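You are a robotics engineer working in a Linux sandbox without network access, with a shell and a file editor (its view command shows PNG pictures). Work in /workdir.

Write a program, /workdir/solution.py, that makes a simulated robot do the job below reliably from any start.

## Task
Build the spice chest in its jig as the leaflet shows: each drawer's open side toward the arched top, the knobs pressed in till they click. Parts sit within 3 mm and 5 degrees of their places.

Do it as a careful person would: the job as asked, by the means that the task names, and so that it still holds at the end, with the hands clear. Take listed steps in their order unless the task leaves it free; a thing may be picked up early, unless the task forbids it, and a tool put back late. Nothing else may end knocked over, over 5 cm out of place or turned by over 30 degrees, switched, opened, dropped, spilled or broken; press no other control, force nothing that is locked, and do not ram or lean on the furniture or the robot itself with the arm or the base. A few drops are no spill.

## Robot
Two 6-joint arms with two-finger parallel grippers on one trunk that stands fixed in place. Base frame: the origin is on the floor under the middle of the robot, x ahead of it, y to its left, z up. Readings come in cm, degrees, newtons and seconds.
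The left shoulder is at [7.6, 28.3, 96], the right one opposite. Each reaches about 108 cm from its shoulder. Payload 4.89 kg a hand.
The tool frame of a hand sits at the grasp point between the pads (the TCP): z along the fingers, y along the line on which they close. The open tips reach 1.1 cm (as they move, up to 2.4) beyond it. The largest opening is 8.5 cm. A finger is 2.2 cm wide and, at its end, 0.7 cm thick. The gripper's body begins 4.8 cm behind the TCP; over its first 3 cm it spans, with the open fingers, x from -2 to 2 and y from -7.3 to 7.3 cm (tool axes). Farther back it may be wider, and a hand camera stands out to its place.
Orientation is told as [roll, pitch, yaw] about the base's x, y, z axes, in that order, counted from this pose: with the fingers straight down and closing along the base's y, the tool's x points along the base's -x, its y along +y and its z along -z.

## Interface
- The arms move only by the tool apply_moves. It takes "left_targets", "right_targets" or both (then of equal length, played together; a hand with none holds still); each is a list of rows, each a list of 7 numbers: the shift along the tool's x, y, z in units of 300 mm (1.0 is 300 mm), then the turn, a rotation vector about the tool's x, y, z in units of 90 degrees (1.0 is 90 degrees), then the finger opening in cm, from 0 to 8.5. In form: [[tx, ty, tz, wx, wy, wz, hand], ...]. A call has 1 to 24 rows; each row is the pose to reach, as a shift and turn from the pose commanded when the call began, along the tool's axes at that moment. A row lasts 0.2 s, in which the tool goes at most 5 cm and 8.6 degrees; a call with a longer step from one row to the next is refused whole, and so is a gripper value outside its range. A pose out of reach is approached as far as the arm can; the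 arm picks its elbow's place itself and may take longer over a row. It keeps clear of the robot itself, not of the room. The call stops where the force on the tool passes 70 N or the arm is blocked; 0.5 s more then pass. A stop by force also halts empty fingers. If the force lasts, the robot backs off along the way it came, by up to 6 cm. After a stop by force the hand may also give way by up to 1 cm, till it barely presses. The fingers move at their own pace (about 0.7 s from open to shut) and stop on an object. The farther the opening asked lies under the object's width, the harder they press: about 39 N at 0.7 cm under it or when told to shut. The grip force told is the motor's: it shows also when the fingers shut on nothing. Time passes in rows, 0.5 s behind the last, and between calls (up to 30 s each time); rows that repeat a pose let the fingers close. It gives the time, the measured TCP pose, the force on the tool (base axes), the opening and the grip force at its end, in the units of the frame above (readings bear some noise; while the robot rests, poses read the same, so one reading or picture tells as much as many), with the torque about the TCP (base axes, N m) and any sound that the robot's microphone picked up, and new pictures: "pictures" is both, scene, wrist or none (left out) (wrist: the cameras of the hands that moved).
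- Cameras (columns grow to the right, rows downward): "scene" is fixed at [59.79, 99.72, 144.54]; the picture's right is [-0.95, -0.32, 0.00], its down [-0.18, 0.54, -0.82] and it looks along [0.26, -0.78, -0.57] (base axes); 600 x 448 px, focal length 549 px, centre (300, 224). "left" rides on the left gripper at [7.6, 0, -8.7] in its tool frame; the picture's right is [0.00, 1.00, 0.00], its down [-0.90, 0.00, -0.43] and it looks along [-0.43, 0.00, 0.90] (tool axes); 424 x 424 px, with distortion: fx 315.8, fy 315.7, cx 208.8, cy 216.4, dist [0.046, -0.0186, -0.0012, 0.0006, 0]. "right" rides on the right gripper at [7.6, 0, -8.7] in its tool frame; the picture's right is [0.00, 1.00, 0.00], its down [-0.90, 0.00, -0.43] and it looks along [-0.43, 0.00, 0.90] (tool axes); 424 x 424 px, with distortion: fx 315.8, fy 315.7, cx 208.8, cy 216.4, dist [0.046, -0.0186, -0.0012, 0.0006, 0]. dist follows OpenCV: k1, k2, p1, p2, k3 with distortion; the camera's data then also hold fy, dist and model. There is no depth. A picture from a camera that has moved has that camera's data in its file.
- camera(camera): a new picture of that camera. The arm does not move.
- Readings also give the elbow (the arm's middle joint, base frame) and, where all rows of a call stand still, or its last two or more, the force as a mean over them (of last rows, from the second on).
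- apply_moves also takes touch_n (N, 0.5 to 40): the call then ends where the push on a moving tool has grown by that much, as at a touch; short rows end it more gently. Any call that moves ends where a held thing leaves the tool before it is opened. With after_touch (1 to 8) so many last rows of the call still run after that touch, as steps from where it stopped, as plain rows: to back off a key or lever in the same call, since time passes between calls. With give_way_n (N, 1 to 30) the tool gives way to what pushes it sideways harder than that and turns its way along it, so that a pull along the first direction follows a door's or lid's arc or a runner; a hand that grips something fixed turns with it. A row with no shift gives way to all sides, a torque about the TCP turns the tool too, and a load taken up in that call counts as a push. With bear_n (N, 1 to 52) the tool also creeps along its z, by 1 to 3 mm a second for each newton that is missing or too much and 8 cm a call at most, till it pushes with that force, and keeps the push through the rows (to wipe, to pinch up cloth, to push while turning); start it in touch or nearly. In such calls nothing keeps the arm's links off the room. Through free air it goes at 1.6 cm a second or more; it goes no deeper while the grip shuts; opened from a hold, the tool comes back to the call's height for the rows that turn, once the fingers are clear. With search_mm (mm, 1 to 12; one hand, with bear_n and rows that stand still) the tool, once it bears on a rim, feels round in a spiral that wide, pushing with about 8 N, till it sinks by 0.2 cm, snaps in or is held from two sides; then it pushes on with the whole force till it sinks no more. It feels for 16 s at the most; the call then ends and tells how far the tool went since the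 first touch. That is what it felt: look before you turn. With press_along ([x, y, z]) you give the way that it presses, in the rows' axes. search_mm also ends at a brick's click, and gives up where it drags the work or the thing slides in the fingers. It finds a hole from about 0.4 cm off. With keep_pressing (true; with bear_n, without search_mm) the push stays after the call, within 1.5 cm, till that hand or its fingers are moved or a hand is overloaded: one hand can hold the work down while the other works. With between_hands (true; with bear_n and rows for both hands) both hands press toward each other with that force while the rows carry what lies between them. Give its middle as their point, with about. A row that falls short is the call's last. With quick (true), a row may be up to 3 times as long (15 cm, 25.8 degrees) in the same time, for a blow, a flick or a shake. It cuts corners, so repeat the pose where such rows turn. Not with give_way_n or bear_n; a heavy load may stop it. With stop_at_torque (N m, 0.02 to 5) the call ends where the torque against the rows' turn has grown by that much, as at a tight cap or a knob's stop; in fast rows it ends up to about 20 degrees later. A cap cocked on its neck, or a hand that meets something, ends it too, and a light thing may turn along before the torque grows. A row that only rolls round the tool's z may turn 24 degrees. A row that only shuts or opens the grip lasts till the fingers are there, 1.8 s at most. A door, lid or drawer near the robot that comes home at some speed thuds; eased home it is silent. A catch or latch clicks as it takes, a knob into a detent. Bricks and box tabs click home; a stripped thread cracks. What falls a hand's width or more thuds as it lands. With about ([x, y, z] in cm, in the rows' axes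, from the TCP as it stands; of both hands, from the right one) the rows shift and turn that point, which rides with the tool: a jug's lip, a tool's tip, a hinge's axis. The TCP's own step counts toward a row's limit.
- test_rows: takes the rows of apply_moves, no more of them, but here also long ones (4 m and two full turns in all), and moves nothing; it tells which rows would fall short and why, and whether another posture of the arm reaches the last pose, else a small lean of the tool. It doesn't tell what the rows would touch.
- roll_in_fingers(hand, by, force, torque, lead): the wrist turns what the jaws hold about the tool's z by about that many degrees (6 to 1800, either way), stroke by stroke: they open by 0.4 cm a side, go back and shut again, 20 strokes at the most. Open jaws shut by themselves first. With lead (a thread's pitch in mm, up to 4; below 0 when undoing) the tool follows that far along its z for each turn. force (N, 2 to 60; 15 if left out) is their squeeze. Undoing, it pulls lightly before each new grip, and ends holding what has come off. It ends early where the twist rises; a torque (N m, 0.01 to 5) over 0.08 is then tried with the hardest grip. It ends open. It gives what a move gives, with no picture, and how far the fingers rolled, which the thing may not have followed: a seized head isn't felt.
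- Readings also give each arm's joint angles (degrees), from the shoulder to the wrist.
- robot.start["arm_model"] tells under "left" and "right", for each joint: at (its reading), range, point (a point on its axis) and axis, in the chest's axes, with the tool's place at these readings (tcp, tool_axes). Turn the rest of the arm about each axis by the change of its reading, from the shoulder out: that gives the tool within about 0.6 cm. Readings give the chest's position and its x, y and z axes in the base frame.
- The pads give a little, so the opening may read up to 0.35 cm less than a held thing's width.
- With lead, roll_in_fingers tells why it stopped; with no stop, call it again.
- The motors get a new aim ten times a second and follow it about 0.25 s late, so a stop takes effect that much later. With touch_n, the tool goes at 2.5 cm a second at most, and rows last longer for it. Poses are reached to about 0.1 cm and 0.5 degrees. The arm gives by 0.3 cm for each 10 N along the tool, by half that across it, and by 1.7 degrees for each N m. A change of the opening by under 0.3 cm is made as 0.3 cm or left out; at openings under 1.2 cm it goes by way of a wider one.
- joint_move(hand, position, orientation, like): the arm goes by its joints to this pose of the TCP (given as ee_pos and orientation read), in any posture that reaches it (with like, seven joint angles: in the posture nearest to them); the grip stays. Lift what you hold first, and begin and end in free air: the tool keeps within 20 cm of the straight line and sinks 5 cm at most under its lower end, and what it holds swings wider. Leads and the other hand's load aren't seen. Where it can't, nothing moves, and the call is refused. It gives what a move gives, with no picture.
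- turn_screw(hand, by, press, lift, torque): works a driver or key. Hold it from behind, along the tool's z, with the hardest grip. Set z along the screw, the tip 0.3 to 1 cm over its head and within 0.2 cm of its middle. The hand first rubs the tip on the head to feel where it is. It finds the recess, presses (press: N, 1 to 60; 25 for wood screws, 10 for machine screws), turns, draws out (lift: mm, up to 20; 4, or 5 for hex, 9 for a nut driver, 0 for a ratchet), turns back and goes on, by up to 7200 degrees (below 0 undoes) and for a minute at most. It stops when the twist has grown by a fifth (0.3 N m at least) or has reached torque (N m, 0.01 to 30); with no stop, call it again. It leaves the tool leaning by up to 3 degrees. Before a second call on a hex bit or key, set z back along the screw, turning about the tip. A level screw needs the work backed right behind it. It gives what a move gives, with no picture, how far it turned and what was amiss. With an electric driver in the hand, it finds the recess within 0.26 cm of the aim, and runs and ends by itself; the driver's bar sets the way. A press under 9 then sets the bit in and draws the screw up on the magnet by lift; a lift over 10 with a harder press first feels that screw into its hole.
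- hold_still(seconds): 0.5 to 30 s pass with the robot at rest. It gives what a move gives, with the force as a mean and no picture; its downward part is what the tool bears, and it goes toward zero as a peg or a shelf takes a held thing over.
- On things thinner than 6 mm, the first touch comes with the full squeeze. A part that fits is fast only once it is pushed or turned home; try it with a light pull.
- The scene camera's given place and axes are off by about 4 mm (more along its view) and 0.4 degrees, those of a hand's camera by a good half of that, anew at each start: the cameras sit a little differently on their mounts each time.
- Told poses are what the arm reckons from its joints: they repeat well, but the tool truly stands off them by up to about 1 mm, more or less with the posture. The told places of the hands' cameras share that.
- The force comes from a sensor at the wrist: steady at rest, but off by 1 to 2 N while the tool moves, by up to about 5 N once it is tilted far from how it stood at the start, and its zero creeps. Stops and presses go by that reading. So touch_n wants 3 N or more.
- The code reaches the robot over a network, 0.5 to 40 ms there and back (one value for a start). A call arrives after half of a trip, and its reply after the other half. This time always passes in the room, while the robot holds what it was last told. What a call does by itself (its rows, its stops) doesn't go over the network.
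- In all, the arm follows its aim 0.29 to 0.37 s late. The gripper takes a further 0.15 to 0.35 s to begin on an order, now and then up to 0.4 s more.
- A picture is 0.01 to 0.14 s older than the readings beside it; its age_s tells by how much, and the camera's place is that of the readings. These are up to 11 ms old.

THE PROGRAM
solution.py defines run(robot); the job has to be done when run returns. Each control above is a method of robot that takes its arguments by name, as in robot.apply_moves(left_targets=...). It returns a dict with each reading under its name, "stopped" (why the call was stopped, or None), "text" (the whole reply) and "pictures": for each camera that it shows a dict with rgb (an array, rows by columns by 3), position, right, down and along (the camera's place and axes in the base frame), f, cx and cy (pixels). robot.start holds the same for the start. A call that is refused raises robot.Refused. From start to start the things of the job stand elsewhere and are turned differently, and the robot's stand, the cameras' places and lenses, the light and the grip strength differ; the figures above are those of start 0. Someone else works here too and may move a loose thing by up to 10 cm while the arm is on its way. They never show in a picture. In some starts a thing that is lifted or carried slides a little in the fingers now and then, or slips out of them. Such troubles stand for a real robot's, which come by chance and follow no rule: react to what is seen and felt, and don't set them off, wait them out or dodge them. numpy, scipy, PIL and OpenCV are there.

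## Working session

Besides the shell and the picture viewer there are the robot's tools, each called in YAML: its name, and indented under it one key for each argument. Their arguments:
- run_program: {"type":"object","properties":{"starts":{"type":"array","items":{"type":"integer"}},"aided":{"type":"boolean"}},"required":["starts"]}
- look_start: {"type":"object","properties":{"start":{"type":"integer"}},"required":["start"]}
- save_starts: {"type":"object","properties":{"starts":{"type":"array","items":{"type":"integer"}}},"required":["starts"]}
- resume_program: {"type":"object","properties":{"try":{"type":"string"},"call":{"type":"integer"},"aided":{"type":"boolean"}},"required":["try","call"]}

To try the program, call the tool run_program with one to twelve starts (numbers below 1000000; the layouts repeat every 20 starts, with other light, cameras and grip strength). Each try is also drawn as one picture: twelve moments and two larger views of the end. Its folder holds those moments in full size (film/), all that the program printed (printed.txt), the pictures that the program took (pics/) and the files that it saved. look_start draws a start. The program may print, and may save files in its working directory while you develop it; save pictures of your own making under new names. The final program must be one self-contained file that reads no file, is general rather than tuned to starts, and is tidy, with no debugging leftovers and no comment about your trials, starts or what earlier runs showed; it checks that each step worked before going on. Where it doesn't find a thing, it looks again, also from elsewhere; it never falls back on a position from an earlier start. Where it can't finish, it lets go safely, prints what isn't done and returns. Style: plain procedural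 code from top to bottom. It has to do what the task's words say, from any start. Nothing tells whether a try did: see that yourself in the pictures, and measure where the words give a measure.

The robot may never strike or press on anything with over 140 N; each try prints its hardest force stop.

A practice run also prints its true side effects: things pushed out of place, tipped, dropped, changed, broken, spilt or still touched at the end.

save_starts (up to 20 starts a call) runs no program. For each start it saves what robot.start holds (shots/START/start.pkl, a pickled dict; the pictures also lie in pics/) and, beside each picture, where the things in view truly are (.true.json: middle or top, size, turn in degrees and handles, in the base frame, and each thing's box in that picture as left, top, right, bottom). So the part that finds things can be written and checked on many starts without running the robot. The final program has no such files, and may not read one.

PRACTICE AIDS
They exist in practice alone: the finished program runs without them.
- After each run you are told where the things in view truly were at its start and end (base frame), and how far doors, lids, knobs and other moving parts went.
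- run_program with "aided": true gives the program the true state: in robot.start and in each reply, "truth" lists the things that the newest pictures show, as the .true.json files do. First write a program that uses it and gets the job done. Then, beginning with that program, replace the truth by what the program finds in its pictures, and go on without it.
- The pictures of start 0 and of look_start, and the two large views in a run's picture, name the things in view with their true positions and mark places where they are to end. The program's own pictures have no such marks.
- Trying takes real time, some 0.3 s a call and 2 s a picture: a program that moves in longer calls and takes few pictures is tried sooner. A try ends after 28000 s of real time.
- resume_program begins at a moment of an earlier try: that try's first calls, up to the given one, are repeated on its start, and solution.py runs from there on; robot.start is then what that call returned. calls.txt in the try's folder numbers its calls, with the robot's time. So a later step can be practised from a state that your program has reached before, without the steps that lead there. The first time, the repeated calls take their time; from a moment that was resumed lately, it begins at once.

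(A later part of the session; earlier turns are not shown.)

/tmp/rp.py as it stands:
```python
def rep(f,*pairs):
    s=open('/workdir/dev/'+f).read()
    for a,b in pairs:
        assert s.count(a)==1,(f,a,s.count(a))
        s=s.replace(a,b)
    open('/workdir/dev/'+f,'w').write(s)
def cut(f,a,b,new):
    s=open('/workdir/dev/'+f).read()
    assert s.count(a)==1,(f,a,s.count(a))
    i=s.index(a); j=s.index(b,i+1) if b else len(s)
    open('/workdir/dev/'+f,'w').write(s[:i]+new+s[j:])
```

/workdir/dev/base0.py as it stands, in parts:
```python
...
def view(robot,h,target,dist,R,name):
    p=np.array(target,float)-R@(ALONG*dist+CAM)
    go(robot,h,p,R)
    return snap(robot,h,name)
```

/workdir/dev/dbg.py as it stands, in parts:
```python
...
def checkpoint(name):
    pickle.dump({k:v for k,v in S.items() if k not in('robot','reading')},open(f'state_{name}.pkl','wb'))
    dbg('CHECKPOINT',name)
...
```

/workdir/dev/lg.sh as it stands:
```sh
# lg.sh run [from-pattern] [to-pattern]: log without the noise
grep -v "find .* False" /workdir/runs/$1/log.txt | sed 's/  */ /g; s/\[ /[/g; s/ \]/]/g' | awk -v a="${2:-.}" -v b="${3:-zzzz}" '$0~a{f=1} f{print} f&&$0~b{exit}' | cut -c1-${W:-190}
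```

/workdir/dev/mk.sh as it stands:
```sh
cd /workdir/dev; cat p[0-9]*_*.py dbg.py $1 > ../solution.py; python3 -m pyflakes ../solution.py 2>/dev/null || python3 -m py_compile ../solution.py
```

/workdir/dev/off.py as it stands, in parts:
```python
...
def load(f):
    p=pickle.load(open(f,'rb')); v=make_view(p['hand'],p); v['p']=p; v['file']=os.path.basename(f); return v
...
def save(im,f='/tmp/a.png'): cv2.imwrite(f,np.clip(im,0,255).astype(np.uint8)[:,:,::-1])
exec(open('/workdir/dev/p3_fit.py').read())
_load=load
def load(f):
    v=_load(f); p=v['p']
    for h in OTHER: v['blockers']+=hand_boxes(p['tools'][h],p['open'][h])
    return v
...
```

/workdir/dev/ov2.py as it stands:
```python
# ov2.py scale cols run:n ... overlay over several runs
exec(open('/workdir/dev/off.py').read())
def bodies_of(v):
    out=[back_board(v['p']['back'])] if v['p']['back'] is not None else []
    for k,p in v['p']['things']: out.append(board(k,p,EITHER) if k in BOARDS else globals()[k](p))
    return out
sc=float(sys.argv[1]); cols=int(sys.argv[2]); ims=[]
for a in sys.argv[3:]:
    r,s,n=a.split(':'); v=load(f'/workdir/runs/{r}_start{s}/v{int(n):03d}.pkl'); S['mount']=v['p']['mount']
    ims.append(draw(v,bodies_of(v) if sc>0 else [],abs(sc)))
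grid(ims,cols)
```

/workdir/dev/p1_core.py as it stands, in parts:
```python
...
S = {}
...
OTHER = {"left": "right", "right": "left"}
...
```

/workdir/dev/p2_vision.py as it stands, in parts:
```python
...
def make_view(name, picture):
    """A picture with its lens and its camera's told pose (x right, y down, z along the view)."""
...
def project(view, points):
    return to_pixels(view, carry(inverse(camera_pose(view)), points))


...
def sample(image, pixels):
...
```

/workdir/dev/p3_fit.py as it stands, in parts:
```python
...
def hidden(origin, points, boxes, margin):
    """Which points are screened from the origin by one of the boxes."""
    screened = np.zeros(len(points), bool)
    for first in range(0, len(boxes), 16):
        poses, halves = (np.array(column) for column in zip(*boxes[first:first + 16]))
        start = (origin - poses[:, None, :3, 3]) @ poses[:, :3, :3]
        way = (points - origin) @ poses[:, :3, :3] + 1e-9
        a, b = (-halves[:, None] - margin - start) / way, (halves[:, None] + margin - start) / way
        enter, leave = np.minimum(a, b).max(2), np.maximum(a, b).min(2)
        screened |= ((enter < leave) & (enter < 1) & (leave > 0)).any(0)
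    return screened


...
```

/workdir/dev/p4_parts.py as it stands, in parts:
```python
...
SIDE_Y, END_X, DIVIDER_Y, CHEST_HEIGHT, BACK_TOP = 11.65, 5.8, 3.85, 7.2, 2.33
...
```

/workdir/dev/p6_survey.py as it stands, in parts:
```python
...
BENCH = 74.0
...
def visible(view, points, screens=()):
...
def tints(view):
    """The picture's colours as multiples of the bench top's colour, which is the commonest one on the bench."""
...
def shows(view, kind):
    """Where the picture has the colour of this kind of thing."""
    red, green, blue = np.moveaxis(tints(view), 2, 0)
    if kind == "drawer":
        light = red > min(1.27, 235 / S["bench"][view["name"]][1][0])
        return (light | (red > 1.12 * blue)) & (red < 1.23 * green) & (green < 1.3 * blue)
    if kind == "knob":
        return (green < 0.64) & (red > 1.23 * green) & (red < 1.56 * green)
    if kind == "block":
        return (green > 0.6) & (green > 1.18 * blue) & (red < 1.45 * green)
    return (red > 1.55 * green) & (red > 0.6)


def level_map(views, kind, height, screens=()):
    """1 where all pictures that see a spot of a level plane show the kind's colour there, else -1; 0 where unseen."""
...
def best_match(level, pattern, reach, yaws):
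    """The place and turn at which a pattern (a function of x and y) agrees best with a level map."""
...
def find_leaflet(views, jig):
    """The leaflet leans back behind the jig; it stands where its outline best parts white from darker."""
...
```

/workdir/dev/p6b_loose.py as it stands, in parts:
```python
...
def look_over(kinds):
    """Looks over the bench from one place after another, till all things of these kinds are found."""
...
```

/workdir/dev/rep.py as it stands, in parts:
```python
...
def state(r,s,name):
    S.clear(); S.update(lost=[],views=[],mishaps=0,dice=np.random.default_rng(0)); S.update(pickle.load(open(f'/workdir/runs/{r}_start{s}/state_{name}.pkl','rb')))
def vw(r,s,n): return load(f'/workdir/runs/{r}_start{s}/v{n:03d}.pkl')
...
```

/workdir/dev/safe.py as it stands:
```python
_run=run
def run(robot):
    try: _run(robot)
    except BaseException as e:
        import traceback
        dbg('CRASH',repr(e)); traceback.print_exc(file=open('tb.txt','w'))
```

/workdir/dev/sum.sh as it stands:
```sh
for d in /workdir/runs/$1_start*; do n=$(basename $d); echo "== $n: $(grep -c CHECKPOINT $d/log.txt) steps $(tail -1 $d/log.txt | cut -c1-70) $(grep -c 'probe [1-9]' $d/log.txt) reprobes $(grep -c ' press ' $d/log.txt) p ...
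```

run_program:
  starts: [61,62,63,64,65,66,67,68,71,74,75,78]

```text
start 61: the program ran to its end; ended at 232 s after 101 calls; force stops 0; side effects: none; picture: runs/025_start61/film.png
truly, at the start (base frame, cm): divider middle [76.4, 34.7, 78.4], turned -74.0 degrees; side board middle [80.2, 35.8, 78.7], turned -74.0 degrees; divider middle [83.9, 36.9, 78.4], turned 106.0 degrees; side board middle [87.7, 38.0, 78.7], turned 106.0 degrees; end board middle [91.4, 39.1, 78.4], turned -74.0 degrees; notched shelf board middle [95.2, 40.2, 78.4], turned -74.0 degrees; end board middle [98.9, 41.3, 78.4], turned 106.0 degrees; spice drawer middle [79.6, -12.5, 77.6], turned -178.0 degrees; spice drawer middle [92.0, -14.9, 77.6], turned -163.0 degrees; spice drawer middle [107.3, -43.5, 77.6], turned -180.0 degrees; spice drawer middle [101.4, -26.1, 77.6], turned 177.0 degrees; spice drawer middle [70.5, -40.1, 77.6], turned -158.0 degrees; spice drawer middle [81.2, -47.3, 77.6], turned -173.0 degrees; turned knob middle [90.2, -26.8, 75.0], turned -62.0 degrees; turned knob middle [92.2, -22.9, 75.0], turned -2.0 degrees; turned knob middle [87.7, -37.2, 75.0], turned -95.0 degrees
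truly, at the end (base frame, cm): divider middle [76.4, 34.7, 78.4], turned -74.0 degrees; side board middle [85.0, -5.7, 79.5], turned 0.0 degrees; divider middle [83.9, 36.9, 78.4], turned 106.0 degrees; side board middle [85.0, 17.6, 79.5], turned -180.0 degrees; end board middle [91.4, 39.1, 78.4], turned -74.0 degrees; notched shelf board middle [95.2, 40.2, 78.4], turned -74.0 degrees; end board middle [103.0, 42.2, 76.0], turned 106.0 degrees; spice drawer middle [79.6, -12.5, 77.6], turned -178.0 degrees; spice drawer middle [92.0, -14.9, 77.6], turned -163.0 degrees; spice drawer middle [107.3, -43.5, 77.6], turned -180.0 degrees; spice drawer middle [101.4, -26.1, 77.6], turned 177.0 degrees; turned knob middle [92.2, -22.9, 75.0], turned -2.0 degrees; turned knob middle [94.9, -36.0, 75.0], turned -68.0 degrees; turned knob middle [85.3, -21.8, 74.8], turned 119.0 degrees; turned knob middle [72.4, -7.2, 74.8], turned 62.0 degrees; board stand middle [87.7, 38.0, 75.1], turned -74.0 degrees

start 62: the program ran to its end; ended at 152 s after 61 calls; force stops 0; side effects: none; picture: runs/025_start62/film.png
truly, at the start (base frame, cm): divider middle [71.1, 31.5, 78.4], turned -63.0 degrees; side board middle [74.6, 33.3, 78.7], turned -63.0 degrees; divider middle [78.0, 35.1, 78.4], turned 117.0 degrees; side board middle [81.5, 36.8, 78.7], turned 117.0 degrees; end board middle [85.0, 38.6, 78.4], turned -63.0 degrees; notched shelf board middle [88.4, 40.4, 78.4], turned -63.0 degrees; end board middle [91.9, 42.2, 78.4], turned 117.0 degrees; spice drawer middle [79.8, -48.6, 77.6], turned 35.0 degrees; spice drawer middle [110.0, -33.1, 77.6], turned -138.0 degrees; spice drawer middle [84.1, -38.0, 77.6], turned -57.0 degrees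; spice drawer middle [67.4, -6.2, 77.6], turned 46.0 degrees; spice drawer middle [84.4, -24.6, 77.6], turned -93.0 degrees; spice drawer middle [94.5, -51.1, 77.6], turned -95.0 degrees; turned knob middle [98.8, -29.0, 75.0], turned 29.0 degrees; turned knob middle [87.8, -48.6, 75.0], turned -177.0 degrees; turned knob middle [70.4, -18.2, 75.0], turned 109.0 degrees
truly, at the end (base frame, cm): divider middle [71.1, 31.5, 78.4], turned -63.0 degrees; side board middle [74.6, 33.3, 78.7], turned -63.0 degrees; divider middle [78.0, 35.1, 78.4], turned 117.0 degrees; side board middle [84.9, 12.7, 80.2], turned -178.0 degrees; end board middle [85.0, 38.6, 78.4], turned -63.0 degrees; notched shelf board middle [88.4, 40.4, 78.4], turned -63.0 degrees; end board middle [91.9, 42.2, 78.4], turned 117.0 degrees; spice drawer middle [79.8, -48.6, 77.6], turned 35.0 degrees; spice drawer middle [110.0, -33.1, 77.6], turned -138.0 degrees; spice drawer middle [84.1, -38.0, 77.6], turned -57.0 degrees; spice drawer middle [67.4, -6.2, 77.6], turned 46.0 degrees; spice drawer middle [84.4, -24.6, 77.6], turned -93.0 degrees; spice drawer middle [94.5, -51.1, 77.6], turned -95.0 degrees; turned knob middle [98.8, -29.0, 75.0], turned 29.0 degrees; turned knob middle [87.8, -48.6, 75.0], turned -177.0 degrees; turned knob middle [70.4, -18.2, 75.0], turned 109.0 degrees

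start 63: the program ran to its end; ended at 286 s after 123 calls; force stops 0; side effects: none; picture: runs/025_start63/film.png
truly, at the start (base frame, cm): divider middle [71.1, 26.8, 78.4], turned -74.0 degrees; side board middle [74.8, 27.8, 78.7], turned -74.0 degrees; divider middle [78.6, 28.9, 78.4], turned 106.0 degrees; side board middle [82.3, 30.0, 78.7], turned 106.0 degrees; end board middle [86.1, 31.1, 78.4], turned -74.0 degrees; notched shelf board middle [89.8, 32.2, 78.4], turned -74.0 degrees; end board middle [93.6, 33.3, 78.4], turned 106.0 degrees; spice drawer middle [68.0, -42.8, 77.6], turned 46.0 degrees; spice drawer middle [89.4, -20.0, 77.6], turned 82.0 degrees; spice drawer middle [69.6, -8.8, 77.6], turned 19.0 degrees; spice drawer middle [89.7, -48.3, 77.6], turned 86.0 degrees; spice drawer middle [108.7, -25.9, 77.6], turned -122.0 degrees; spice drawer middle [81.9, -47.3, 77.6], turned 85.0 degrees; turned knob middle [92.8, -37.9, 75.0], turned 140.0 degrees; turned knob middle [62.3, -23.7, 75.6], turned 35.0 degrees; turned knob middle [89.5, -32.5, 75.0], turned 149.0 degrees
truly, at the end (base frame, cm): divider middle [71.1, 26.8, 78.4], turned -74.0 degrees; side board middle [85.0, -10.7, 79.6], turned 0.0 degrees; divider middle [78.5, 28.9, 78.4], turned 106.0 degrees; side board middle [85.0, 12.7, 79.6], turned -180.0 degrees; end board middle [79.2, 1.0, 79.9], turned -90.0 degrees; notched shelf board middle [89.8, 32.2, 78.4], turned -74.0 degrees; end board middle [90.8, 1.0, 79.9], turned 90.0 degrees; spice drawer middle [68.0, -42.8, 77.6], turned 46.0 degrees; spice drawer middle [89.4, -20.0, 77.6], turned 82.0 degrees; spice drawer middle [69.6, -8.8, 77.6], turned 19.0 degrees; spice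 drawer middle [89.7, -48.3, 77.6], turned 86.0 degrees; spice drawer middle [108.7, -25.9, 77.6], turned -122.0 degrees; spice drawer middle [81.9, -47.3, 77.6], turned 85.0 degrees; turned knob middle [92.8, -37.9, 75.0], turned 140.0 degrees; turned knob middle [62.3, -23.7, 75.6], turned 35.0 degrees; turned knob middle [89.5, -32.5, 75.0], turned 149.0 degrees

start 64: the program ran to its end; ended at 25 s after 10 calls; force stops 0; side effects: none; picture: runs/025_start64/film.png
truly, at the start (base frame, cm): divider middle [73.8, 38.9, 78.4], turned -95.0 degrees; side board middle [77.6, 38.5, 78.7], turned -95.0 degrees; divider middle [81.5, 38.2, 78.4], turned 85.0 degrees; side board middle [85.4, 37.8, 78.7], turned 85.0 degrees; end board middle [89.3, 37.5, 78.4], turned -95.0 degrees; notched shelf board middle [93.2, 37.1, 78.4], turned -95.0 degrees; end board middle [97.1, 36.8, 78.4], turned 85.0 degrees; spice drawer middle [85.6, -19.2, 77.6], turned 122.0 degrees; spice drawer middle [107.5, -33.1, 77.6], turned -119.0 degrees; spice drawer middle [89.3, -29.2, 77.6], turned -140.0 degrees; spice drawer middle [98.9, -22.0, 77.6], turned 177.0 degrees; spice drawer middle [74.6, -38.3, 77.6], turned -142.0 degrees; spice drawer middle [94.9, -42.3, 77.6], turned 55.0 degrees; turned knob middle [96.9, -14.6, 75.0], turned 156.0 degrees; turned knob middle [85.8, -12.2, 74.8], turned 26.0 degrees; turned knob middle [79.8, -15.1, 74.8], turned -26.0 degrees
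truly, at the end (base frame, cm): divider middle [73.8, 38.9, 78.4], turned -95.0 degrees; side board middle [77.6, 38.5, 78.7], turned -95.0 degrees; divider middle [81.5, 38.2, 78.4], turned 85.0 degrees; side board middle [85.4, 37.8, 78.7], turned 85.0 degrees; end board middle [89.3, 37.5, 78.4], turned -95.0 degrees; notched shelf board middle [93.2, 37.1, 78.4], turned -95.0 degrees; end board middle [97.1, 36.8, 78.4], turned 85.0 degrees; spice drawer middle [85.6, -19.2, 77.6], turned 122.0 degrees; spice drawer middle [107.5, -33.1, 77.6], turned -119.0 degrees; spice drawer middle [89.3, -29.2, 77.6], turned -140.0 degrees; spice drawer middle [98.9, -22.0, 77.6], turned 177.0 degrees; spice drawer middle [74.6, -38.3, 77.6], turned -142.0 degrees; spice drawer middle [94.9, -42.3, 77.6], turned 55.0 degrees; turned knob middle [96.9, -14.6, 75.0], turned 156.0 degrees; turned knob middle [85.8, -12.2, 74.8], turned 26.0 degrees; turned knob middle [79.8, -15.1, 74.8], turned -26.0 degrees

start 65: the program ran to its end; ended at 385 s after 184 calls; force stops 0; side effects: none; picture: runs/025_start65/film.png
truly, at the start (base frame, cm): divider middle [70.5, 38.7, 78.4], turned -72.0 degrees; side board middle [74.2, 39.9, 78.7], turned -72.0 degrees; divider middle [77.9, 41.1, 78.4], turned 108.0 degrees; side board middle [81.6, 42.3, 78.7], turned 108.0 degrees; end board middle [85.3, 43.6, 78.4], turned -72.0 degrees; notched shelf board middle [89.0, 44.8, 78.4], turned -72.0 degrees; end board middle [92.7, 46.0, 78.4], turned 108.0 degrees; spice drawer middle [91.8, -17.3, 77.6], turned -112.0 degrees; spice drawer middle [86.4, -27.2, 77.6], turned 112.0 degrees; spice drawer middle [87.2, -37.0, 77.6], turned -63.0 degrees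; spice drawer middle [100.8, -9.1, 77.6], turned 89.0 degrees; spice drawer middle [97.6, -30.2, 77.6], turned -92.0 degrees; spice drawer middle [101.3, -42.9, 77.6], turned -170.0 degrees; turned knob middle [76.7, -42.4, 75.0], turned -27.0 degrees; turned knob middle [70.7, -15.1, 75.0], turned -139.0 degrees; turned knob middle [62.1, -9.0, 75.6], turned -11.0 degrees
truly, at the end (base frame, cm): divider middle [70.5, 38.7, 78.4], turned -72.0 degrees; side board middle [85.0, -5.7, 79.5], turned 0.0 degrees; divider middle [85.9, 27.4, 77.6], turned -12.0 degrees; side board middle [85.0, 17.6, 79.5], turned -180.0 degrees; end board middle [79.2, 5.9, 79.9], turned -90.0 degrees; notched shelf board middle [85.0, 5.9, 79.9], turned -90.0 degrees; end board middle [90.8, 6.0, 79.9], turned 90.0 degrees; spice drawer middle [91.8, -17.3, 77.6], turned -112.0 degrees; spice drawer middle [86.4, -27.2, 77.6], turned 112.0 degrees; spice drawer middle [87.2, -37.0, 77.6], turned -63.0 degrees; spice drawer middle [100.8, -9.1, 77.6], turned 89.0 degrees; spice drawer middle [97.6, -30.2, 77.6], turned -92.0 degrees; spice drawer middle [101.3, -42.9, 77.6], turned -170.0 degrees; turned knob middle [71.3, -35.1, 75.0], turned 80.0 degrees; turned knob middle [99.9, -17.8, 74.8], turned -43.0 degrees; arched back board middle [86.8, 6.0, 75.6], turned -90.0 degrees

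start 66: the program ran to its end; ended at 315 s after 144 calls; force stops 0; side effects: none; picture: runs/025_start66/film.png
truly, at the start (base frame, cm): divider middle [70.7, 43.1, 78.4], turned -94.0 degrees; side board middle [74.6, 42.8, 78.7], turned -94.0 degrees; divider middle [78.4, 42.5, 78.4], turned 86.0 degrees; side board middle [82.3, 42.2, 78.7], turned 86.0 degrees; end board middle [86.2, 41.9, 78.4], turned -94.0 degrees; notched shelf board middle [90.1, 41.6, 78.4], turned -94.0 degrees; end board middle [94.0, 41.3, 78.4], turned 86.0 degrees; spice drawer middle [70.3, -5.3, 77.6], turned -22.0 degrees; spice drawer middle [80.6, -46.1, 77.6], turned 64.0 degrees; spice drawer middle [84.9, -19.0, 77.6], turned -179.0 degrees; spice drawer middle [97.4, -22.3, 77.6], turned -86.0 degrees; spice drawer middle [71.5, -41.1, 77.6], turned 94.0 degrees; spice drawer middle [103.0, -34.6, 77.6], turned 50.0 degrees; turned knob middle [73.9, -32.4, 75.0], turned -14.0 degrees; turned knob middle [87.4, -11.7, 74.8], turned -98.0 degrees; turned knob middle [66.5, -31.7, 75.0], turned 85.0 degrees
truly, at the end (base frame, cm): divider middle [70.7, 43.1, 78.4], turned -94.0 degrees; side board middle [85.0, 17.6, 79.5], turned -180.0 degrees; divider middle [78.4, 42.5, 78.4], turned 86.0 degrees; side board middle [85.0, -5.7, 79.5], turned 0.0 degrees; end board middle [79.3, 5.9, 79.9], turned -90.0 degrees; notched shelf board middle [90.2, 41.7, 78.4], turned -94.0 degrees; end board middle [90.8, 5.9, 79.9], turned 90.0 degrees; spice drawer middle [70.3, -5.3, 77.6], turned -22.0 degrees; spice drawer middle [80.6, -46.1, 77.6], turned 64.0 degrees; spice drawer middle [84.9, -19.0, 77.6], turned -179.0 degrees; spice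 drawer middle [97.4, -22.3, 77.6], turned -86.0 degrees; spice drawer middle [71.5, -41.1, 77.6], turned 94.0 degrees; spice drawer middle [103.0, -34.6, 77.6], turned 50.0 degrees; turned knob middle [73.9, -32.4, 75.0], turned -14.0 degrees; turned knob middle [87.4, -11.7, 74.8], turned -98.0 degrees; turned knob middle [66.5, -31.7, 75.0], turned 85.0 degrees

start 67: the program ran to its end; ended at 141 s after 58 calls; force stops 0; side effects: none; picture: runs/025_start67/film.png
truly, at the start (base frame, cm): divider middle [75.9, 37.5, 78.4], turned -95.0 degrees; side board middle [79.8, 37.2, 78.7], turned -95.0 degrees; divider middle [83.7, 36.8, 78.4], turned 85.0 degrees; side board middle [87.6, 36.5, 78.7], turned 85.0 degrees; end board middle [91.5, 36.2, 78.4], turned -95.0 degrees; notched shelf board middle [95.4, 35.9, 78.4], turned -95.0 degrees; end board middle [99.3, 35.6, 78.4], turned 85.0 degrees; spice drawer middle [79.4, -12.9, 77.6], turned 178.0 degrees; spice drawer middle [78.1, -44.9, 77.6], turned 31.0 degrees; spice drawer middle [88.4, -25.3, 77.6], turned 52.0 degrees; spice drawer middle [96.8, -14.0, 77.6], turned -59.0 degrees; spice drawer middle [88.1, -34.8, 77.6], turned 154.0 degrees; spice drawer middle [106.8, -32.3, 77.6], turned -19.0 degrees; turned knob middle [66.3, -36.8, 75.0], turned 57.0 degrees; turned knob middle [68.2, -28.6, 75.0], turned 71.0 degrees; turned knob middle [62.4, -30.7, 75.0], turned 61.0 degrees
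truly, at the end (base frame, cm): divider middle [75.6, 37.5, 78.4], turned -95.0 degrees; side board middle [77.9, 37.0, 79.2], turned -95.0 degrees; divider middle [83.7, 36.8, 78.4], turned 85.0 degrees; side board middle [87.6, 36.5, 78.7], turned 85.0 degrees; end board middle [91.5, 36.2, 78.4], turned -95.0 degrees; notched shelf board middle [95.4, 35.9, 78.4], turned -95.0 degrees; end board middle [99.3, 35.6, 78.4], turned 85.0 degrees; spice drawer middle [79.4, -12.9, 77.6], turned 178.0 degrees; spice drawer middle [78.1, -44.9, 77.6], turned 31.0 degrees; spice drawer middle [88.4, -25.3, 77.6], turned 52.0 degrees; spice drawer middle [96.8, -14.0, 77.6], turned -59.0 degrees; spice drawer middle [88.1, -34.8, 77.6], turned 154.0 degrees; spice drawer middle [106.8, -32.3, 77.6], turned -19.0 degrees; turned knob middle [66.3, -36.8, 75.0], turned 57.0 degrees; turned knob middle [68.2, -28.6, 75.0], turned 71.0 degrees; turned knob middle [62.4, -30.7, 75.0], turned 61.0 degrees

start 68: the program ran to its end; ended at 228 s after 100 calls; force stops 0; side effects: none; picture: runs/025_start68/film.png
truly, at the start (base frame, cm): divider middle [66.2, 37.4, 78.4], turned -67.0 degrees; side board middle [69.8, 38.9, 78.7], turned -67.0 degrees; divider middle [73.4, 40.4, 78.4], turned 113.0 degrees; side board middle [77.0, 41.9, 78.7], turned 113.0 degrees; end board middle [80.6, 43.4, 78.4], turned -67.0 degrees; notched shelf board middle [84.2, 44.9, 78.4], turned -67.0 degrees; end board middle [87.8, 46.4, 78.4], turned 113.0 degrees; spice drawer middle [79.5, -9.1, 77.6], turned 112.0 degrees; spice drawer middle [75.1, -41.4, 77.6], turned -41.0 degrees; spice drawer middle [96.6, -38.6, 77.6], turned 22.0 degrees; spice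 drawer middle [92.1, -17.4, 77.6], turned -160.0 degrees; spice drawer middle [104.7, -18.6, 77.6], turned 13.0 degrees; spice drawer middle [101.7, -28.8, 77.6], turned -130.0 degrees; turned knob middle [62.2, 8.5, 75.0], turned -116.0 degrees; turned knob middle [72.0, -18.5, 74.8], turned 69.0 degrees; turned knob middle [84.8, -39.3, 75.0], turned 126.0 degrees
truly, at the end (base frame, cm): divider middle [66.2, 37.4, 78.4], turned -67.0 degrees; side board middle [85.0, -0.7, 79.5], turned 0.0 degrees; divider middle [73.4, 40.4, 78.4], turned 113.0 degrees; side board middle [85.0, 22.6, 79.5], turned 180.0 degrees; end board middle [80.6, 43.4, 78.4], turned -67.0 degrees; notched shelf board middle [83.9, 44.8, 78.4], turned -67.0 degrees; end board middle [90.3, 34.9, 78.8], turned 107.0 degrees; spice drawer middle [79.5, -9.1, 77.6], turned 112.0 degrees; spice drawer middle [75.1, -41.4, 77.6], turned -41.0 degrees; spice drawer middle [96.6, -38.6, 77.6], turned 22.0 degrees; spice drawer middle [92.1, -17.4, 77.6], turned -160.0 degrees; spice drawer middle [104.7, -18.6, 77.6], turned 13.0 degrees; spice drawer middle [101.7, -28.8, 77.6], turned -130.0 degrees; turned knob middle [62.2, 8.5, 75.0], turned -116.0 degrees; turned knob middle [72.0, -18.5, 74.8], turned 69.0 degrees; turned knob middle [84.8, -39.3, 75.0], turned 126.0 degrees

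start 71: the program ran to its end; ended at 291 s after 128 calls; force stops 0; side effects: none; picture: runs/025_start71/film.png
truly, at the start (base frame, cm): divider middle [66.7, 17.6, 78.4], turned -62.0 degrees; side board middle [70.1, 19.5, 78.7], turned -62.0 degrees; divider middle [73.6, 21.3, 78.4], turned 118.0 degrees; side board middle [77.0, 23.1, 78.7], turned 118.0 degrees; end board middle [80.5, 24.9, 78.4], turned -62.0 degrees; notched shelf board middle [83.9, 26.8, 78.4], turned -62.0 degrees; end board middle [87.4, 28.6, 78.4], turned 118.0 degrees; spice drawer middle [96.1, -56.4, 77.6], turned -64.0 degrees; spice drawer middle [99.4, -36.0, 77.6], turned -95.0 degrees; spice drawer middle [83.0, -48.4, 77.6], turned -166.0 degrees; spice drawer middle [67.5, -3.9, 77.6], turned 39.0 degrees; spice drawer middle [87.2, -37.9, 77.6], turned -174.0 degrees; spice drawer middle [97.2, -46.9, 77.6], turned 84.0 degrees; turned knob middle [66.3, -26.1, 75.0], turned 126.0 degrees; turned knob middle [88.3, -22.6, 75.0], turned -34.0 degrees; turned knob middle [69.9, -46.1, 75.0], turned 165.0 degrees
truly, at the end (base frame, cm): divider middle [66.7, 17.6, 78.4], turned -62.0 degrees; side board middle [85.0, -15.7, 79.5], turned 0.0 degrees; divider middle [73.6, 21.3, 78.4], turned 118.0 degrees; side board middle [85.0, 7.7, 79.6], turned 180.0 degrees; end board middle [79.2, -4.0, 79.9], turned -90.0 degrees; notched shelf board middle [83.9, 26.8, 78.4], turned -62.0 degrees; end board middle [90.8, -4.1, 79.9], turned 90.0 degrees; spice drawer middle [96.1, -56.4, 77.6], turned -64.0 degrees; spice drawer middle [99.4, -36.0, 77.6], turned -95.0 degrees; spice drawer middle [83.0, -48.4, 77.6], turned -166.0 degrees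; spice drawer middle [67.5, -3.9, 77.6], turned 39.0 degrees; spice drawer middle [87.2, -37.9, 77.6], turned -174.0 degrees; spice drawer middle [97.2, -46.9, 77.6], turned 84.0 degrees; turned knob middle [66.3, -26.1, 75.0], turned 126.0 degrees; turned knob middle [88.3, -22.6, 75.0], turned -34.0 degrees; turned knob middle [69.9, -46.1, 75.0], turned 165.0 degrees

start 74: the program did not end by itself; ended at 12 s after 6 calls; force stops 0; side effects: none; picture: runs/025_start74/film.png
truly, at the start (base frame, cm): divider middle [66.3, 30.2, 78.4], turned -82.0 degrees; side board middle [70.2, 30.8, 78.7], turned -82.0 degrees; divider middle [74.0, 31.3, 78.4], turned 98.0 degrees; side board middle [77.9, 31.9, 78.7], turned 98.0 degrees; end board middle [81.8, 32.5, 78.4], turned -82.0 degrees; notched shelf board middle [85.6, 33.0, 78.4], turned -82.0 degrees; end board middle [89.5, 33.6, 78.4], turned 98.0 degrees; spice drawer middle [72.7, -54.0, 77.6], turned -73.0 degrees; spice drawer middle [104.5, -21.7, 77.6], turned 140.0 degrees; spice drawer middle [66.4, -43.2, 77.6], turned 95.0 degrees; spice drawer middle [96.6, -47.6, 77.6], turned -97.0 degrees; spice drawer middle [69.7, -17.5, 77.6], turned 67.0 degrees; spice drawer middle [107.0, -36.6, 77.6], turned -16.0 degrees; turned knob middle [63.1, -30.3, 75.6], turned -2.0 degrees; turned knob middle [76.3, -30.0, 75.0], turned 99.0 degrees; turned knob middle [98.6, -55.4, 75.0], turned -70.0 degrees
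truly, at the end (base frame, cm): divider middle [66.3, 30.2, 78.4], turned -82.0 degrees; side board middle [70.2, 30.8, 78.7], turned -82.0 degrees; divider middle [74.0, 31.3, 78.4], turned 98.0 degrees; side board middle [77.9, 31.9, 78.7], turned 98.0 degrees; end board middle [81.8, 32.5, 78.4], turned -82.0 degrees; notched shelf board middle [85.6, 33.0, 78.4], turned -82.0 degrees; end board middle [89.5, 33.6, 78.4], turned 98.0 degrees; spice drawer middle [72.7, -54.0, 77.6], turned -73.0 degrees; spice drawer middle [104.5, -21.7, 77.6], turned 140.0 degrees; spice drawer middle [66.4, -43.2, 77.6], turned 95.0 degrees; spice drawer middle [96.6, -47.6, 77.6], turned -97.0 degrees; spice drawer middle [69.7, -17.5, 77.6], turned 67.0 degrees; spice drawer middle [107.0, -36.6, 77.6], turned -16.0 degrees; turned knob middle [63.1, -30.3, 75.6], turned -2.0 degrees; turned knob middle [76.3, -30.0, 75.0], turned 99.0 degrees; turned knob middle [98.6, -55.4, 75.0], turned -70.0 degrees

start 75: the program ran to its end; ended at 142 s after 58 calls; force stops 0; side effects: none; picture: runs/025_start75/film.png
truly, at the start (base frame, cm): divider middle [73.8, 33.1, 78.4], turned -72.0 degrees; side board middle [77.5, 34.3, 78.7], turned -72.0 degrees; divider middle [81.2, 35.5, 78.4], turned 108.0 degrees; side board middle [85.0, 36.7, 78.7], turned 108.0 degrees; end board middle [88.7, 37.9, 78.4], turned -72.0 degrees; notched shelf board middle [92.4, 39.0, 78.4], turned -72.0 degrees; end board middle [96.1, 40.2, 78.4], turned 108.0 degrees; spice drawer middle [83.3, -46.3, 77.6], turned 157.0 degrees; spice drawer middle [92.0, -35.5, 77.6], turned 180.0 degrees; spice drawer middle [82.5, -16.9, 77.6], turned -123.0 degrees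; spice drawer middle [69.2, -0.3, 77.6], turned -127.0 degrees; spice drawer middle [103.2, -22.7, 77.6], turned -53.0 degrees; spice drawer middle [67.2, -35.5, 77.6], turned 13.0 degrees; turned knob middle [67.4, 8.0, 75.0], turned 11.0 degrees; turned knob middle [64.6, -16.4, 75.6], turned -150.0 degrees; turned knob middle [93.9, -10.8, 74.8], turned -29.0 degrees
truly, at the end (base frame, cm): divider middle [73.8, 33.1, 78.4], turned -72.0 degrees; side board middle [77.5, 34.3, 78.7], turned -72.0 degrees; divider middle [81.2, 35.5, 78.4], turned 108.0 degrees; side board middle [85.1, 17.6, 79.9], turned -180.0 degrees; end board middle [88.7, 37.9, 78.4], turned -72.0 degrees; notched shelf board middle [92.4, 39.0, 78.4], turned -72.0 degrees; end board middle [96.1, 40.2, 78.4], turned 108.0 degrees; spice drawer middle [83.3, -46.3, 77.6], turned 157.0 degrees; spice drawer middle [92.0, -35.5, 77.6], turned 180.0 degrees; spice drawer middle [82.5, -16.9, 77.6], turned -123.0 degrees; spice drawer middle [69.2, -0.3, 77.6], turned -127.0 degrees; spice drawer middle [103.2, -22.7, 77.6], turned -53.0 degrees; spice drawer middle [67.2, -35.5, 77.6], turned 13.0 degrees; turned knob middle [67.4, 8.0, 75.0], turned 11.0 degrees; turned knob middle [64.6, -16.4, 75.6], turned -150.0 degrees; turned knob middle [93.9, -10.8, 74.8], turned -29.0 degrees

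start 78: the program ran to its end; ended at 275 s after 128 calls; force stops 0; side effects: none; picture: runs/025_start78/film.png
truly, at the start (base frame, cm): divider middle [75.6, 44.1, 78.4], turned -93.0 degrees; side board middle [79.5, 43.8, 78.7], turned -93.0 degrees; divider middle [83.4, 43.6, 78.4], turned 87.0 degrees; side board middle [87.3, 43.4, 78.7], turned 87.0 degrees; end board middle [91.1, 43.2, 78.4], turned -93.0 degrees; notched shelf board middle [95.0, 42.9, 78.4], turned -93.0 degrees; end board middle [98.9, 42.7, 78.4], turned 87.0 degrees; spice drawer middle [83.4, -36.7, 77.6], turned -172.0 degrees; spice drawer middle [107.9, -27.8, 77.6], turned 134.0 degrees; spice drawer middle [97.2, -36.2, 77.6], turned -107.0 degrees; spice drawer middle [103.4, -5.5, 77.6], turned 86.0 degrees; spice drawer middle [97.2, -19.1, 77.6], turned 139.0 degrees; spice drawer middle [82.9, -13.8, 77.6], turned 79.0 degrees; turned knob middle [71.5, 16.5, 75.0], turned -78.0 degrees; turned knob middle [65.7, -8.7, 74.8], turned 78.0 degrees; turned knob middle [82.0, -26.4, 75.0], turned -149.0 degrees
truly, at the end (base frame, cm): divider middle [75.6, 44.1, 78.4], turned -93.0 degrees; side board middle [85.0, 22.6, 79.6], turned 180.0 degrees; divider middle [83.4, 43.6, 78.4], turned 87.0 degrees; side board middle [85.0, -0.7, 79.5], turned 0.0 degrees; end board middle [89.7, 34.9, 79.9], turned -92.0 degrees; notched shelf board middle [95.0, 42.9, 78.4], turned -93.0 degrees; end board middle [90.8, 10.9, 79.9], turned 90.0 degrees; spice drawer middle [83.4, -36.7, 77.6], turned -172.0 degrees; spice drawer middle [107.9, -27.8, 77.6], turned 134.0 degrees; spice drawer middle [97.2, -36.2, 77.6], turned -107.0 degrees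; spice drawer middle [103.4, -5.5, 77.6], turned 86.0 degrees; spice drawer middle [97.2, -19.1, 77.6], turned 139.0 degrees; spice drawer middle [82.9, -13.8, 77.6], turned 79.0 degrees; turned knob middle [71.5, 16.5, 75.0], turned -78.0 degrees; turned knob middle [82.0, -26.4, 75.0], turned -149.0 degrees; turned knob middle [63.1, 7.0, 74.8], turned -22.0 degrees
```

```bash
cd /workdir/dev; for s in 64 74; do echo == $s; cat ../runs/025_start$s/log.txt | cut -c1-170; cat ../runs/025_start$s/printed.txt | tail -5; tail -4 ../runs/025_start$s/tb.txt; done 2>&1; grep -H "DROP\|TROUBLE\|VIEWS" ../runs/025_*/log.txt | sed 's/.*025_start//; s/log.txt//; s/stopped in row.*//' | cut -c1-110 | grep -v "slipped\|PLAN"
```

```text
== 64
0s p0 DROP PLAN (4 10)
6s p2 survey 0.32 [84.25  5.75] 4.00 0.67 [84.5 38. ] -4.00
12s p3 survey 0.32 [84.25  5.75] 4.00 0.67 [84.5 38. ] -4.00
19s p4 survey 0.32 [84.25  5.75] 4.00 0.58 [84.5  37.75] -4.00
25s p5 survey 0.31 [84.25  5.75] 4.00 0.50 [84.5  37.75] -4.00
25s p5 CRASH Trouble('the jig and the rack were not found')
                       ~~~~~~~~~~~~~~~~~^^
  File "solution.py", line 893, in find_jig_and_rack
    raise Trouble("the jig and the rack were not found")
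<run_path>.Trouble: the jig and the rack were not found
== 74
0s p0 DROP PLAN (6 18)
6s p2 survey 0.84 [84.75 -3.5 ] 0.00 0.59 [77.5 32. ] 8.00
tail: cannot open '../runs/025_start74/tb.txt' for reading: No such file or directory
61/:200s p34 DROPPED end thud [97.74 43.   91.56]
61/:232s p39 VIEWS (35 36 37 38 39)
62/:152s p23 VIEWS (19 20 21 22 23)
63/:257s p41 DROPPED end None [79.15  1.01 93.91]
63/:286s p46 VIEWS (42 43 44 45 46)
65/:358s p65 DROPPED divider thud [86.32 25.63 92.75]
65/:385s p70 VIEWS (66 67 68 69 70)
66/:285s p50 DROPPED shelf None [90.05 41.64 90.97]
66/:315s p55 VIEWS (51 52 53 54 55)
67/:112s p18 DROPPED side None [81.98 32.63 92.55]
67/:142s p23 VIEWS (19 20 21 22 23)
68/:194s p32 DROPPED end thud [92.6  22.2  93.53]
68/:228s p37 VIEWS (33 34 35 36 37)
71/:260s p43 DROPPED end None [79.17 -4.03 90.75]
71/:291s p48 VIEWS (44 45 46 47 48)
75/:114s p18 DROPPED side None [85.02 17.5  86.91]
75/:142s p23 VIEWS (19 20 21 22 23)
78/:250s p43 DROPPED end thud [86.26 24.5  93.96]
78/:275s p48 VIEWS (44 45 46 47 48)
```

```bash
cd /workdir/dev; python3 ov2.py -1 2 025:64:1 025:64:2 025:74:1 025:74:2; cat ../runs/025_start74/calls.txt | cut -c1-150; cat ../runs/025_start74/printed.txt; ls ../runs/025_start74; W=170 sh lg.sh 025_start62 "grasp" | head -20
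```

```text
1 2.8 s apply_moves
2 2.9 s camera
3 5.7 s apply_moves
4 5.7 s camera
5 11.8 s apply_moves
6 11.8 s camera
calls.txt
film
film.png
log.txt
pics
printed.txt
solution.py
v001.pkl
v002.pkl
v003.pkl
80s p17 grasp side tilt 0 offset 0 depth 1.50 flip 0 lean 0
98s p18 before pick side left 0.97 141.00 [0.07 -0.01 0.01] [-0.14 -0.04 -0.03]
104s p18 gripped 0.99 [0. -0.15 0.29] [-0.01 0.02 -0.01] [0.01 0.03 -0.]
109s p18 lifted None 0.99 [0.16 -0.18 -0.42]
119s p18 EVENT thud stopped in row 20 (left hand): the held thing left the tool; the commanded pose is now the measured one [85.13 12.5 92.01] 0.00
119s p18 TROUBLE a part slipped out of the fingers stopped in row 20 (left hand): the held thing left the tool; the commanded pose is now the measured one
121s p18 LOST side 0.00 [85.15 12.52 91.98] [85.15 12.51 93.48]
124s p18 CHECKPOINT lost
152s p23 VIEWS (19 20 21 22 23)
152s p23 CRASH RuntimeError('collected')
```

View /tmp/a.png

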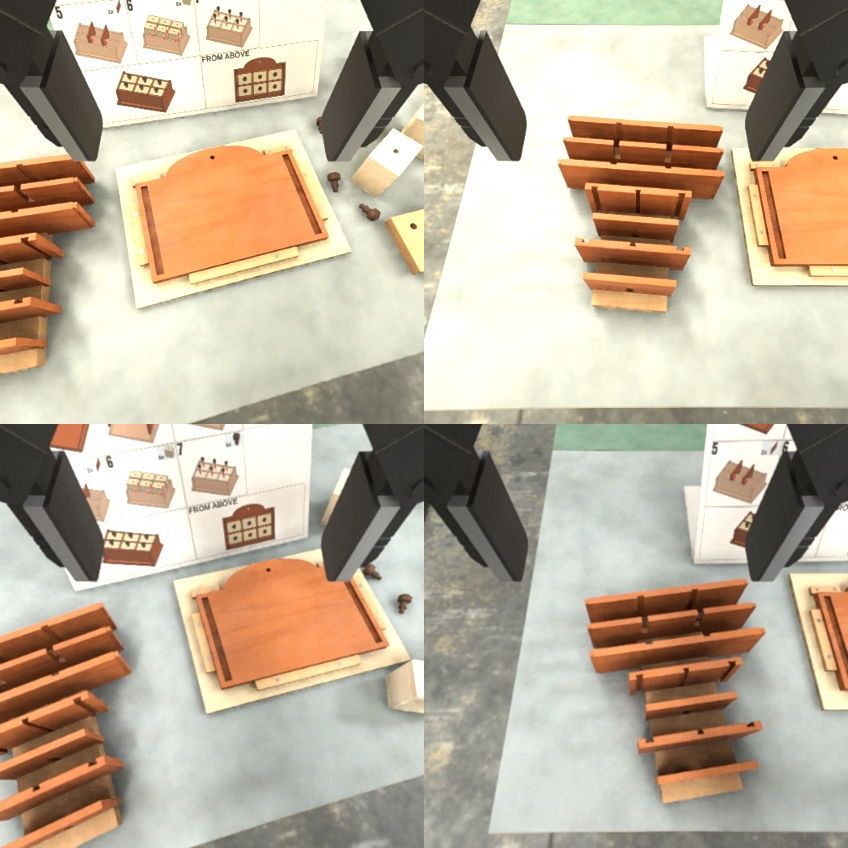

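```bash
dmesg 2>/dev/null | tail -5 | cut -c1-200; cat /sys/fs/cgroup/memory.events 2>/dev/null; ls /workdir/shots | tr '\n' ' '; cd /workdir/dev; cat > /tmp/t9.py <<'E'
exec(open('/workdir/dev/rep.py').read())
import resource
state('025',61,'lost')
vs=[vw('025',61,n) for n in (1,2,3)]
print(resource.getrusage(0).ru_maxrss/1e3)
best_match(level_map(vs[:2],'back',BENCH+BACK_TOP),back_pattern,19.0,range(-180,180,4)); print(resource.getrusage(0).ru_maxrss/1e3)
find_leaflet(vs,S['back']['pose']); print(resource.getrusage(0).ru_maxrss/1e3)
E
python3 /tmp/t9.py
```

```text
0 1 10 11 12 13 14 15 16 17 18 19 2 3 4 5 6 7 8 9 105.164
214.6
leaflet [19.079  0.652 -2.431] -6.23 8.26 0.90
996.124
```

save_starts:
  starts: [100,101,102,103,104,105,106,107,108,109,110,111,112,113,114,115,116,117,118,119]

```text
shots/100: start.pkl, pics/000_scene.true.json, pics/000_right.true.json, pics/000_left.true.json
shots/101: start.pkl, pics/000_scene.true.json, pics/000_right.true.json, pics/000_left.true.json
shots/102: start.pkl, pics/000_scene.true.json, pics/000_right.true.json, pics/000_left.true.json
shots/103: start.pkl, pics/000_scene.true.json, pics/000_right.true.json, pics/000_left.true.json
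shots/104: start.pkl, pics/000_scene.true.json, pics/000_right.true.json, pics/000_left.true.json
shots/105: start.pkl, pics/000_scene.true.json, pics/000_right.true.json, pics/000_left.true.json
shots/106: start.pkl, pics/000_scene.true.json, pics/000_right.true.json, pics/000_left.true.json
shots/107: start.pkl, pics/000_scene.true.json, pics/000_right.true.json, pics/000_left.true.json
shots/108: start.pkl, pics/000_scene.true.json, pics/000_right.true.json, pics/000_left.true.json
shots/109: start.pkl, pics/000_scene.true.json, pics/000_right.true.json, pics/000_left.true.json
shots/110: start.pkl, pics/000_scene.true.json, pics/000_right.true.json, pics/000_left.true.json
shots/111: start.pkl, pics/000_scene.true.json, pics/000_right.true.json, pics/000_left.true.json
shots/112: start.pkl, pics/000_scene.true.json, pics/000_right.true.json, pics/000_left.true.json
shots/113: start.pkl, pics/000_scene.true.json, pics/000_right.true.json, pics/000_left.true.json
shots/114: start.pkl, pics/000_scene.true.json, pics/000_right.true.json, pics/000_left.true.json
shots/115: start.pkl, pics/000_scene.true.json, pics/000_right.true.json, pics/000_left.true.json
shots/116: start.pkl, pics/000_scene.true.json, pics/000_right.true.json, pics/000_left.true.json
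shots/117: start.pkl, pics/000_scene.true.json, pics/000_right.true.json, pics/000_left.true.json
shots/118: start.pkl, pics/000_scene.true.json, pics/000_right.true.json, pics/000_left.true.json
shots/119: start.pkl, pics/000_scene.true.json, pics/000_right.true.json, pics/000_left.true.json
```

save_starts:
  starts: [120,121,122,123,124,125,126,127,128,129,130,131,132,133,134,135,136,137,138,64]

```text
shots/120: start.pkl, pics/000_scene.true.json, pics/000_right.true.json, pics/000_left.true.json
shots/121: start.pkl, pics/000_scene.true.json, pics/000_right.true.json, pics/000_left.true.json
shots/122: start.pkl, pics/000_scene.true.json, pics/000_right.true.json, pics/000_left.true.json
shots/123: start.pkl, pics/000_scene.true.json, pics/000_right.true.json, pics/000_left.true.json
shots/124: start.pkl, pics/000_scene.true.json, pics/000_right.true.json, pics/000_left.true.json
shots/125: start.pkl, pics/000_scene.true.json, pics/000_right.true.json, pics/000_left.true.json
shots/126: start.pkl, pics/000_scene.true.json, pics/000_right.true.json, pics/000_left.true.json
shots/127: start.pkl, pics/000_scene.true.json, pics/000_right.true.json, pics/000_left.true.json
shots/128: start.pkl, pics/000_scene.true.json, pics/000_right.true.json, pics/000_left.true.json
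shots/129: start.pkl, pics/000_scene.true.json, pics/000_right.true.json, pics/000_left.true.json
shots/130: start.pkl, pics/000_scene.true.json, pics/000_right.true.json, pics/000_left.true.json
shots/131: start.pkl, pics/000_scene.true.json, pics/000_right.true.json, pics/000_left.true.json
shots/132: start.pkl, pics/000_scene.true.json, pics/000_right.true.json, pics/000_left.true.json
shots/133: start.pkl, pics/000_scene.true.json, pics/000_right.true.json, pics/000_left.true.json
shots/134: start.pkl, pics/000_scene.true.json, pics/000_right.true.json, pics/000_left.true.json
shots/135: start.pkl, pics/000_scene.true.json, pics/000_right.true.json, pics/000_left.true.json
shots/136: start.pkl, pics/000_scene.true.json, pics/000_right.true.json, pics/000_left.true.json
shots/137: start.pkl, pics/000_scene.true.json, pics/000_right.true.json, pics/000_left.true.json
shots/138: start.pkl, pics/000_scene.true.json, pics/000_right.true.json, pics/000_left.true.json
shots/64: start.pkl, pics/000_scene.true.json, pics/000_right.true.json, pics/000_left.true.json
```

```bash
cd /workdir/dev; python3 - <<'E'
exec(open('/tmp/rp.py').read())
rep('p3_fit.py',("""    screened = np.zeros(len(points), bool)
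    for first in range(0, len(boxes), 16):
        poses, halves = (np.array(column) for column in zip(*boxes[first:first + 16]))
""","""    screened, batch = np.zeros(len(points), bool), max(1, 20000 // (len(points) + 1))
    for first in range(0, len(boxes), batch):
        poses, halves = (np.array(column) for column in zip(*boxes[first:first + batch]))
"""))
E
python3 /tmp/t9.py; cat > /tmp/t10.py <<'E'
exec(open('/workdir/dev/rep.py').read())
rows=[]
for s in sorted(int(x) for x in os.listdir('/workdir/shots')):
    st=pickle.load(open(f'/workdir/shots/{s}/start.pkl','rb')); out=[]
    for c in ('left','right','scene'):
        v=make_view(c,st['pictures'][c]); P=np.array([(x,y,74.) for x in np.arange(61,70,1.) for y in np.arange(-45,60,2.)])
        px=project(v,P); ok=np.all((px>3)&(px<np.array(v['rgb'].shape[1::-1])-4),1)
        out.append(np.median(sample(v['rgb'],px[ok]),0).round() if ok.sum()>20 else np.zeros(3))
    rows.append((s,out))
rows.sort(key=lambda r:-max(r[1][0][1],r[1][1][1]))
for s,o in rows[:14]+rows[-5:]: print(s,*[x.astype(int) for x in o])
E
python3 /tmp/t10.py
```

```text
104.92
135.972
leaflet [19.079  0.652 -2.431] -6.23 8.26 0.90
274.18
132 [189 239 246] [174 188 179] [195 210 201]
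64 [237 238 214] [172 184 173] [181 191 178]
130 [222 237 219] [187 196 177] [198 204 188]
18 [225 233 225] [144 156 146] [178 187 177]
121 [222 233 223] [184 196 189] [151 168 168]
107 [232 230 214] [176 184 173] [155 158 150]
138 [229 216 197] [228 230 214] [178 191 180]
3 [218 223 202] [174 176 159] [152 149 130]
133 [202 212 205] [200 221 223] [199 214 210]
5 [181 208 213] [198 218 225] [186 201 201]
15 [203 218 212] [190 198 186] [167 180 172]
137 [172 190 181] [198 215 210] [150 170 167]
105 [205 214 210] [140 149 147] [136 148 146]
113 [197 211 206] [196 207 204] [163 185 182]
110 [155 161 148] [133 141 130] [125 133 126]
116 [130 141 135] [154 158 144] [153 175 164]
128 [136 146 140] [133 150 149] [153 164 159]
136 [125 135 132] [146 149 142] [113 119 115]
14 [134 145 142] [132 144 140] [137 145 135]
```

```bash
cd /workdir/dev; cat > /tmp/t11.py <<'E'
exec(open('/workdir/dev/rep.py').read())
seen=set(); rows=[]
for d in sorted(glob.glob('/workdir/runs/02[2-9]_start*')):
    s=int(d.split('start')[1])
    if s in seen or not os.path.exists(d+'/v001.pkl'): continue
    seen.add(s); v=load(d+'/v001.pkl'); S['mount']={k:np.eye(4) for k in OTHER}; S['bench']={h:(0,np.full(3,170.)) for h in OTHER}
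    t=tints(v); b=S['bench']['left'][1]
    jy={64:6,74:-4}.get(s)
    if jy is None:
        f=glob.glob(d+'/state_survey.pkl')
        if not f: continue
        jy=pickle.load(open(f[0],'rb'))['back']['pose'][1,3]
    P=np.array([(85+x,jy+y,76.3) for x in np.arange(-6,6.1,1) for y in np.arange(-9,9.1,1)])
    ok,px=visible(v,P); c=sample(v['rgb'],px[ok]); tt=sample(t,px[ok]); r=tt[:,0]/tt[:,1]
    rows.append((b[1],s,b.round(),np.median(c,0).round(),np.percentile(r,[2,50]).round(2),np.median(tt,0).round(2)))
rows.sort(key=lambda r:r[0])
for r in rows[:3]+rows[len(rows)//2:len(rows)//2+2]+rows[-7:]: print(*r[1:])
E
python3 /tmp/t11.py
```

```text
42 [124. 130. 126.] [154.  92.  58.] [1.67 1.72] [1.27 0.74 0.49]
75 [155. 157. 146.] [186. 109.  66.] [1.64 1.69] [1.23 0.72 0.48]
61 [150. 159. 150.] [182. 113.  69.] [1.63 1.69] [1.24 0.73 0.48]
65 [179. 187. 180.] [210. 129.  82.] [1.64 1.69] [1.2  0.71 0.48]
50 [185. 188. 178.] [220. 133.  83.] [1.61 1.66] [1.21 0.73 0.49]
71 [171. 192. 187.] [222. 154.  99.] [1.54 1.61] [1.32 0.82 0.55]
41 [188. 197. 193.] [213. 131.  84.] [1.6  1.67] [1.15 0.68 0.46]
47 [192. 204. 195.] [222. 140.  88.] [1.63 1.67] [1.18 0.7  0.47]
43 [196. 207. 196.] [234. 147.  91.] [1.62 1.66] [1.22 0.73 0.49]
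74 [202. 208. 202.] [244. 149.  92.] [1.61 1.67] [1.23 0.73 0.47]
44 [198. 214. 201.] [219. 142.  86.] [1.61 1.66] [1.13 0.68 0.45]
64 [230. 232. 210.] [255. 168. 100.] [1.4  1.52] [1.12 0.74 0.49]
```

```bash
cd /workdir/dev; python3 - <<'E'
exec(open('/tmp/rp.py').read())
rep('p6_survey.py',("""    if kind == "block":
        return (green > 0.6) & (green > 1.18 * blue) & (red < 1.45 * green)
    return (red > 1.55 * green) & (red > 0.6)
""","""    glaring = (view["rgb"][..., 0] > 250) & (green < 0.92) & (green > 1.3 * blue)
    if kind == "block":
        return (green > 0.6) & (green > 1.18 * blue) & (red < 1.45 * green) & ~glaring
    return (red > 1.55 * green) & (red > 0.6) | glaring
"""))
E
cat > surv.py <<'E'
def build():
    look_over(['knob']); checkpoint('all')
    raise RuntimeError('collected')
E
sh mk.sh "surv.py safe.py"
```

```text
(no output)
```

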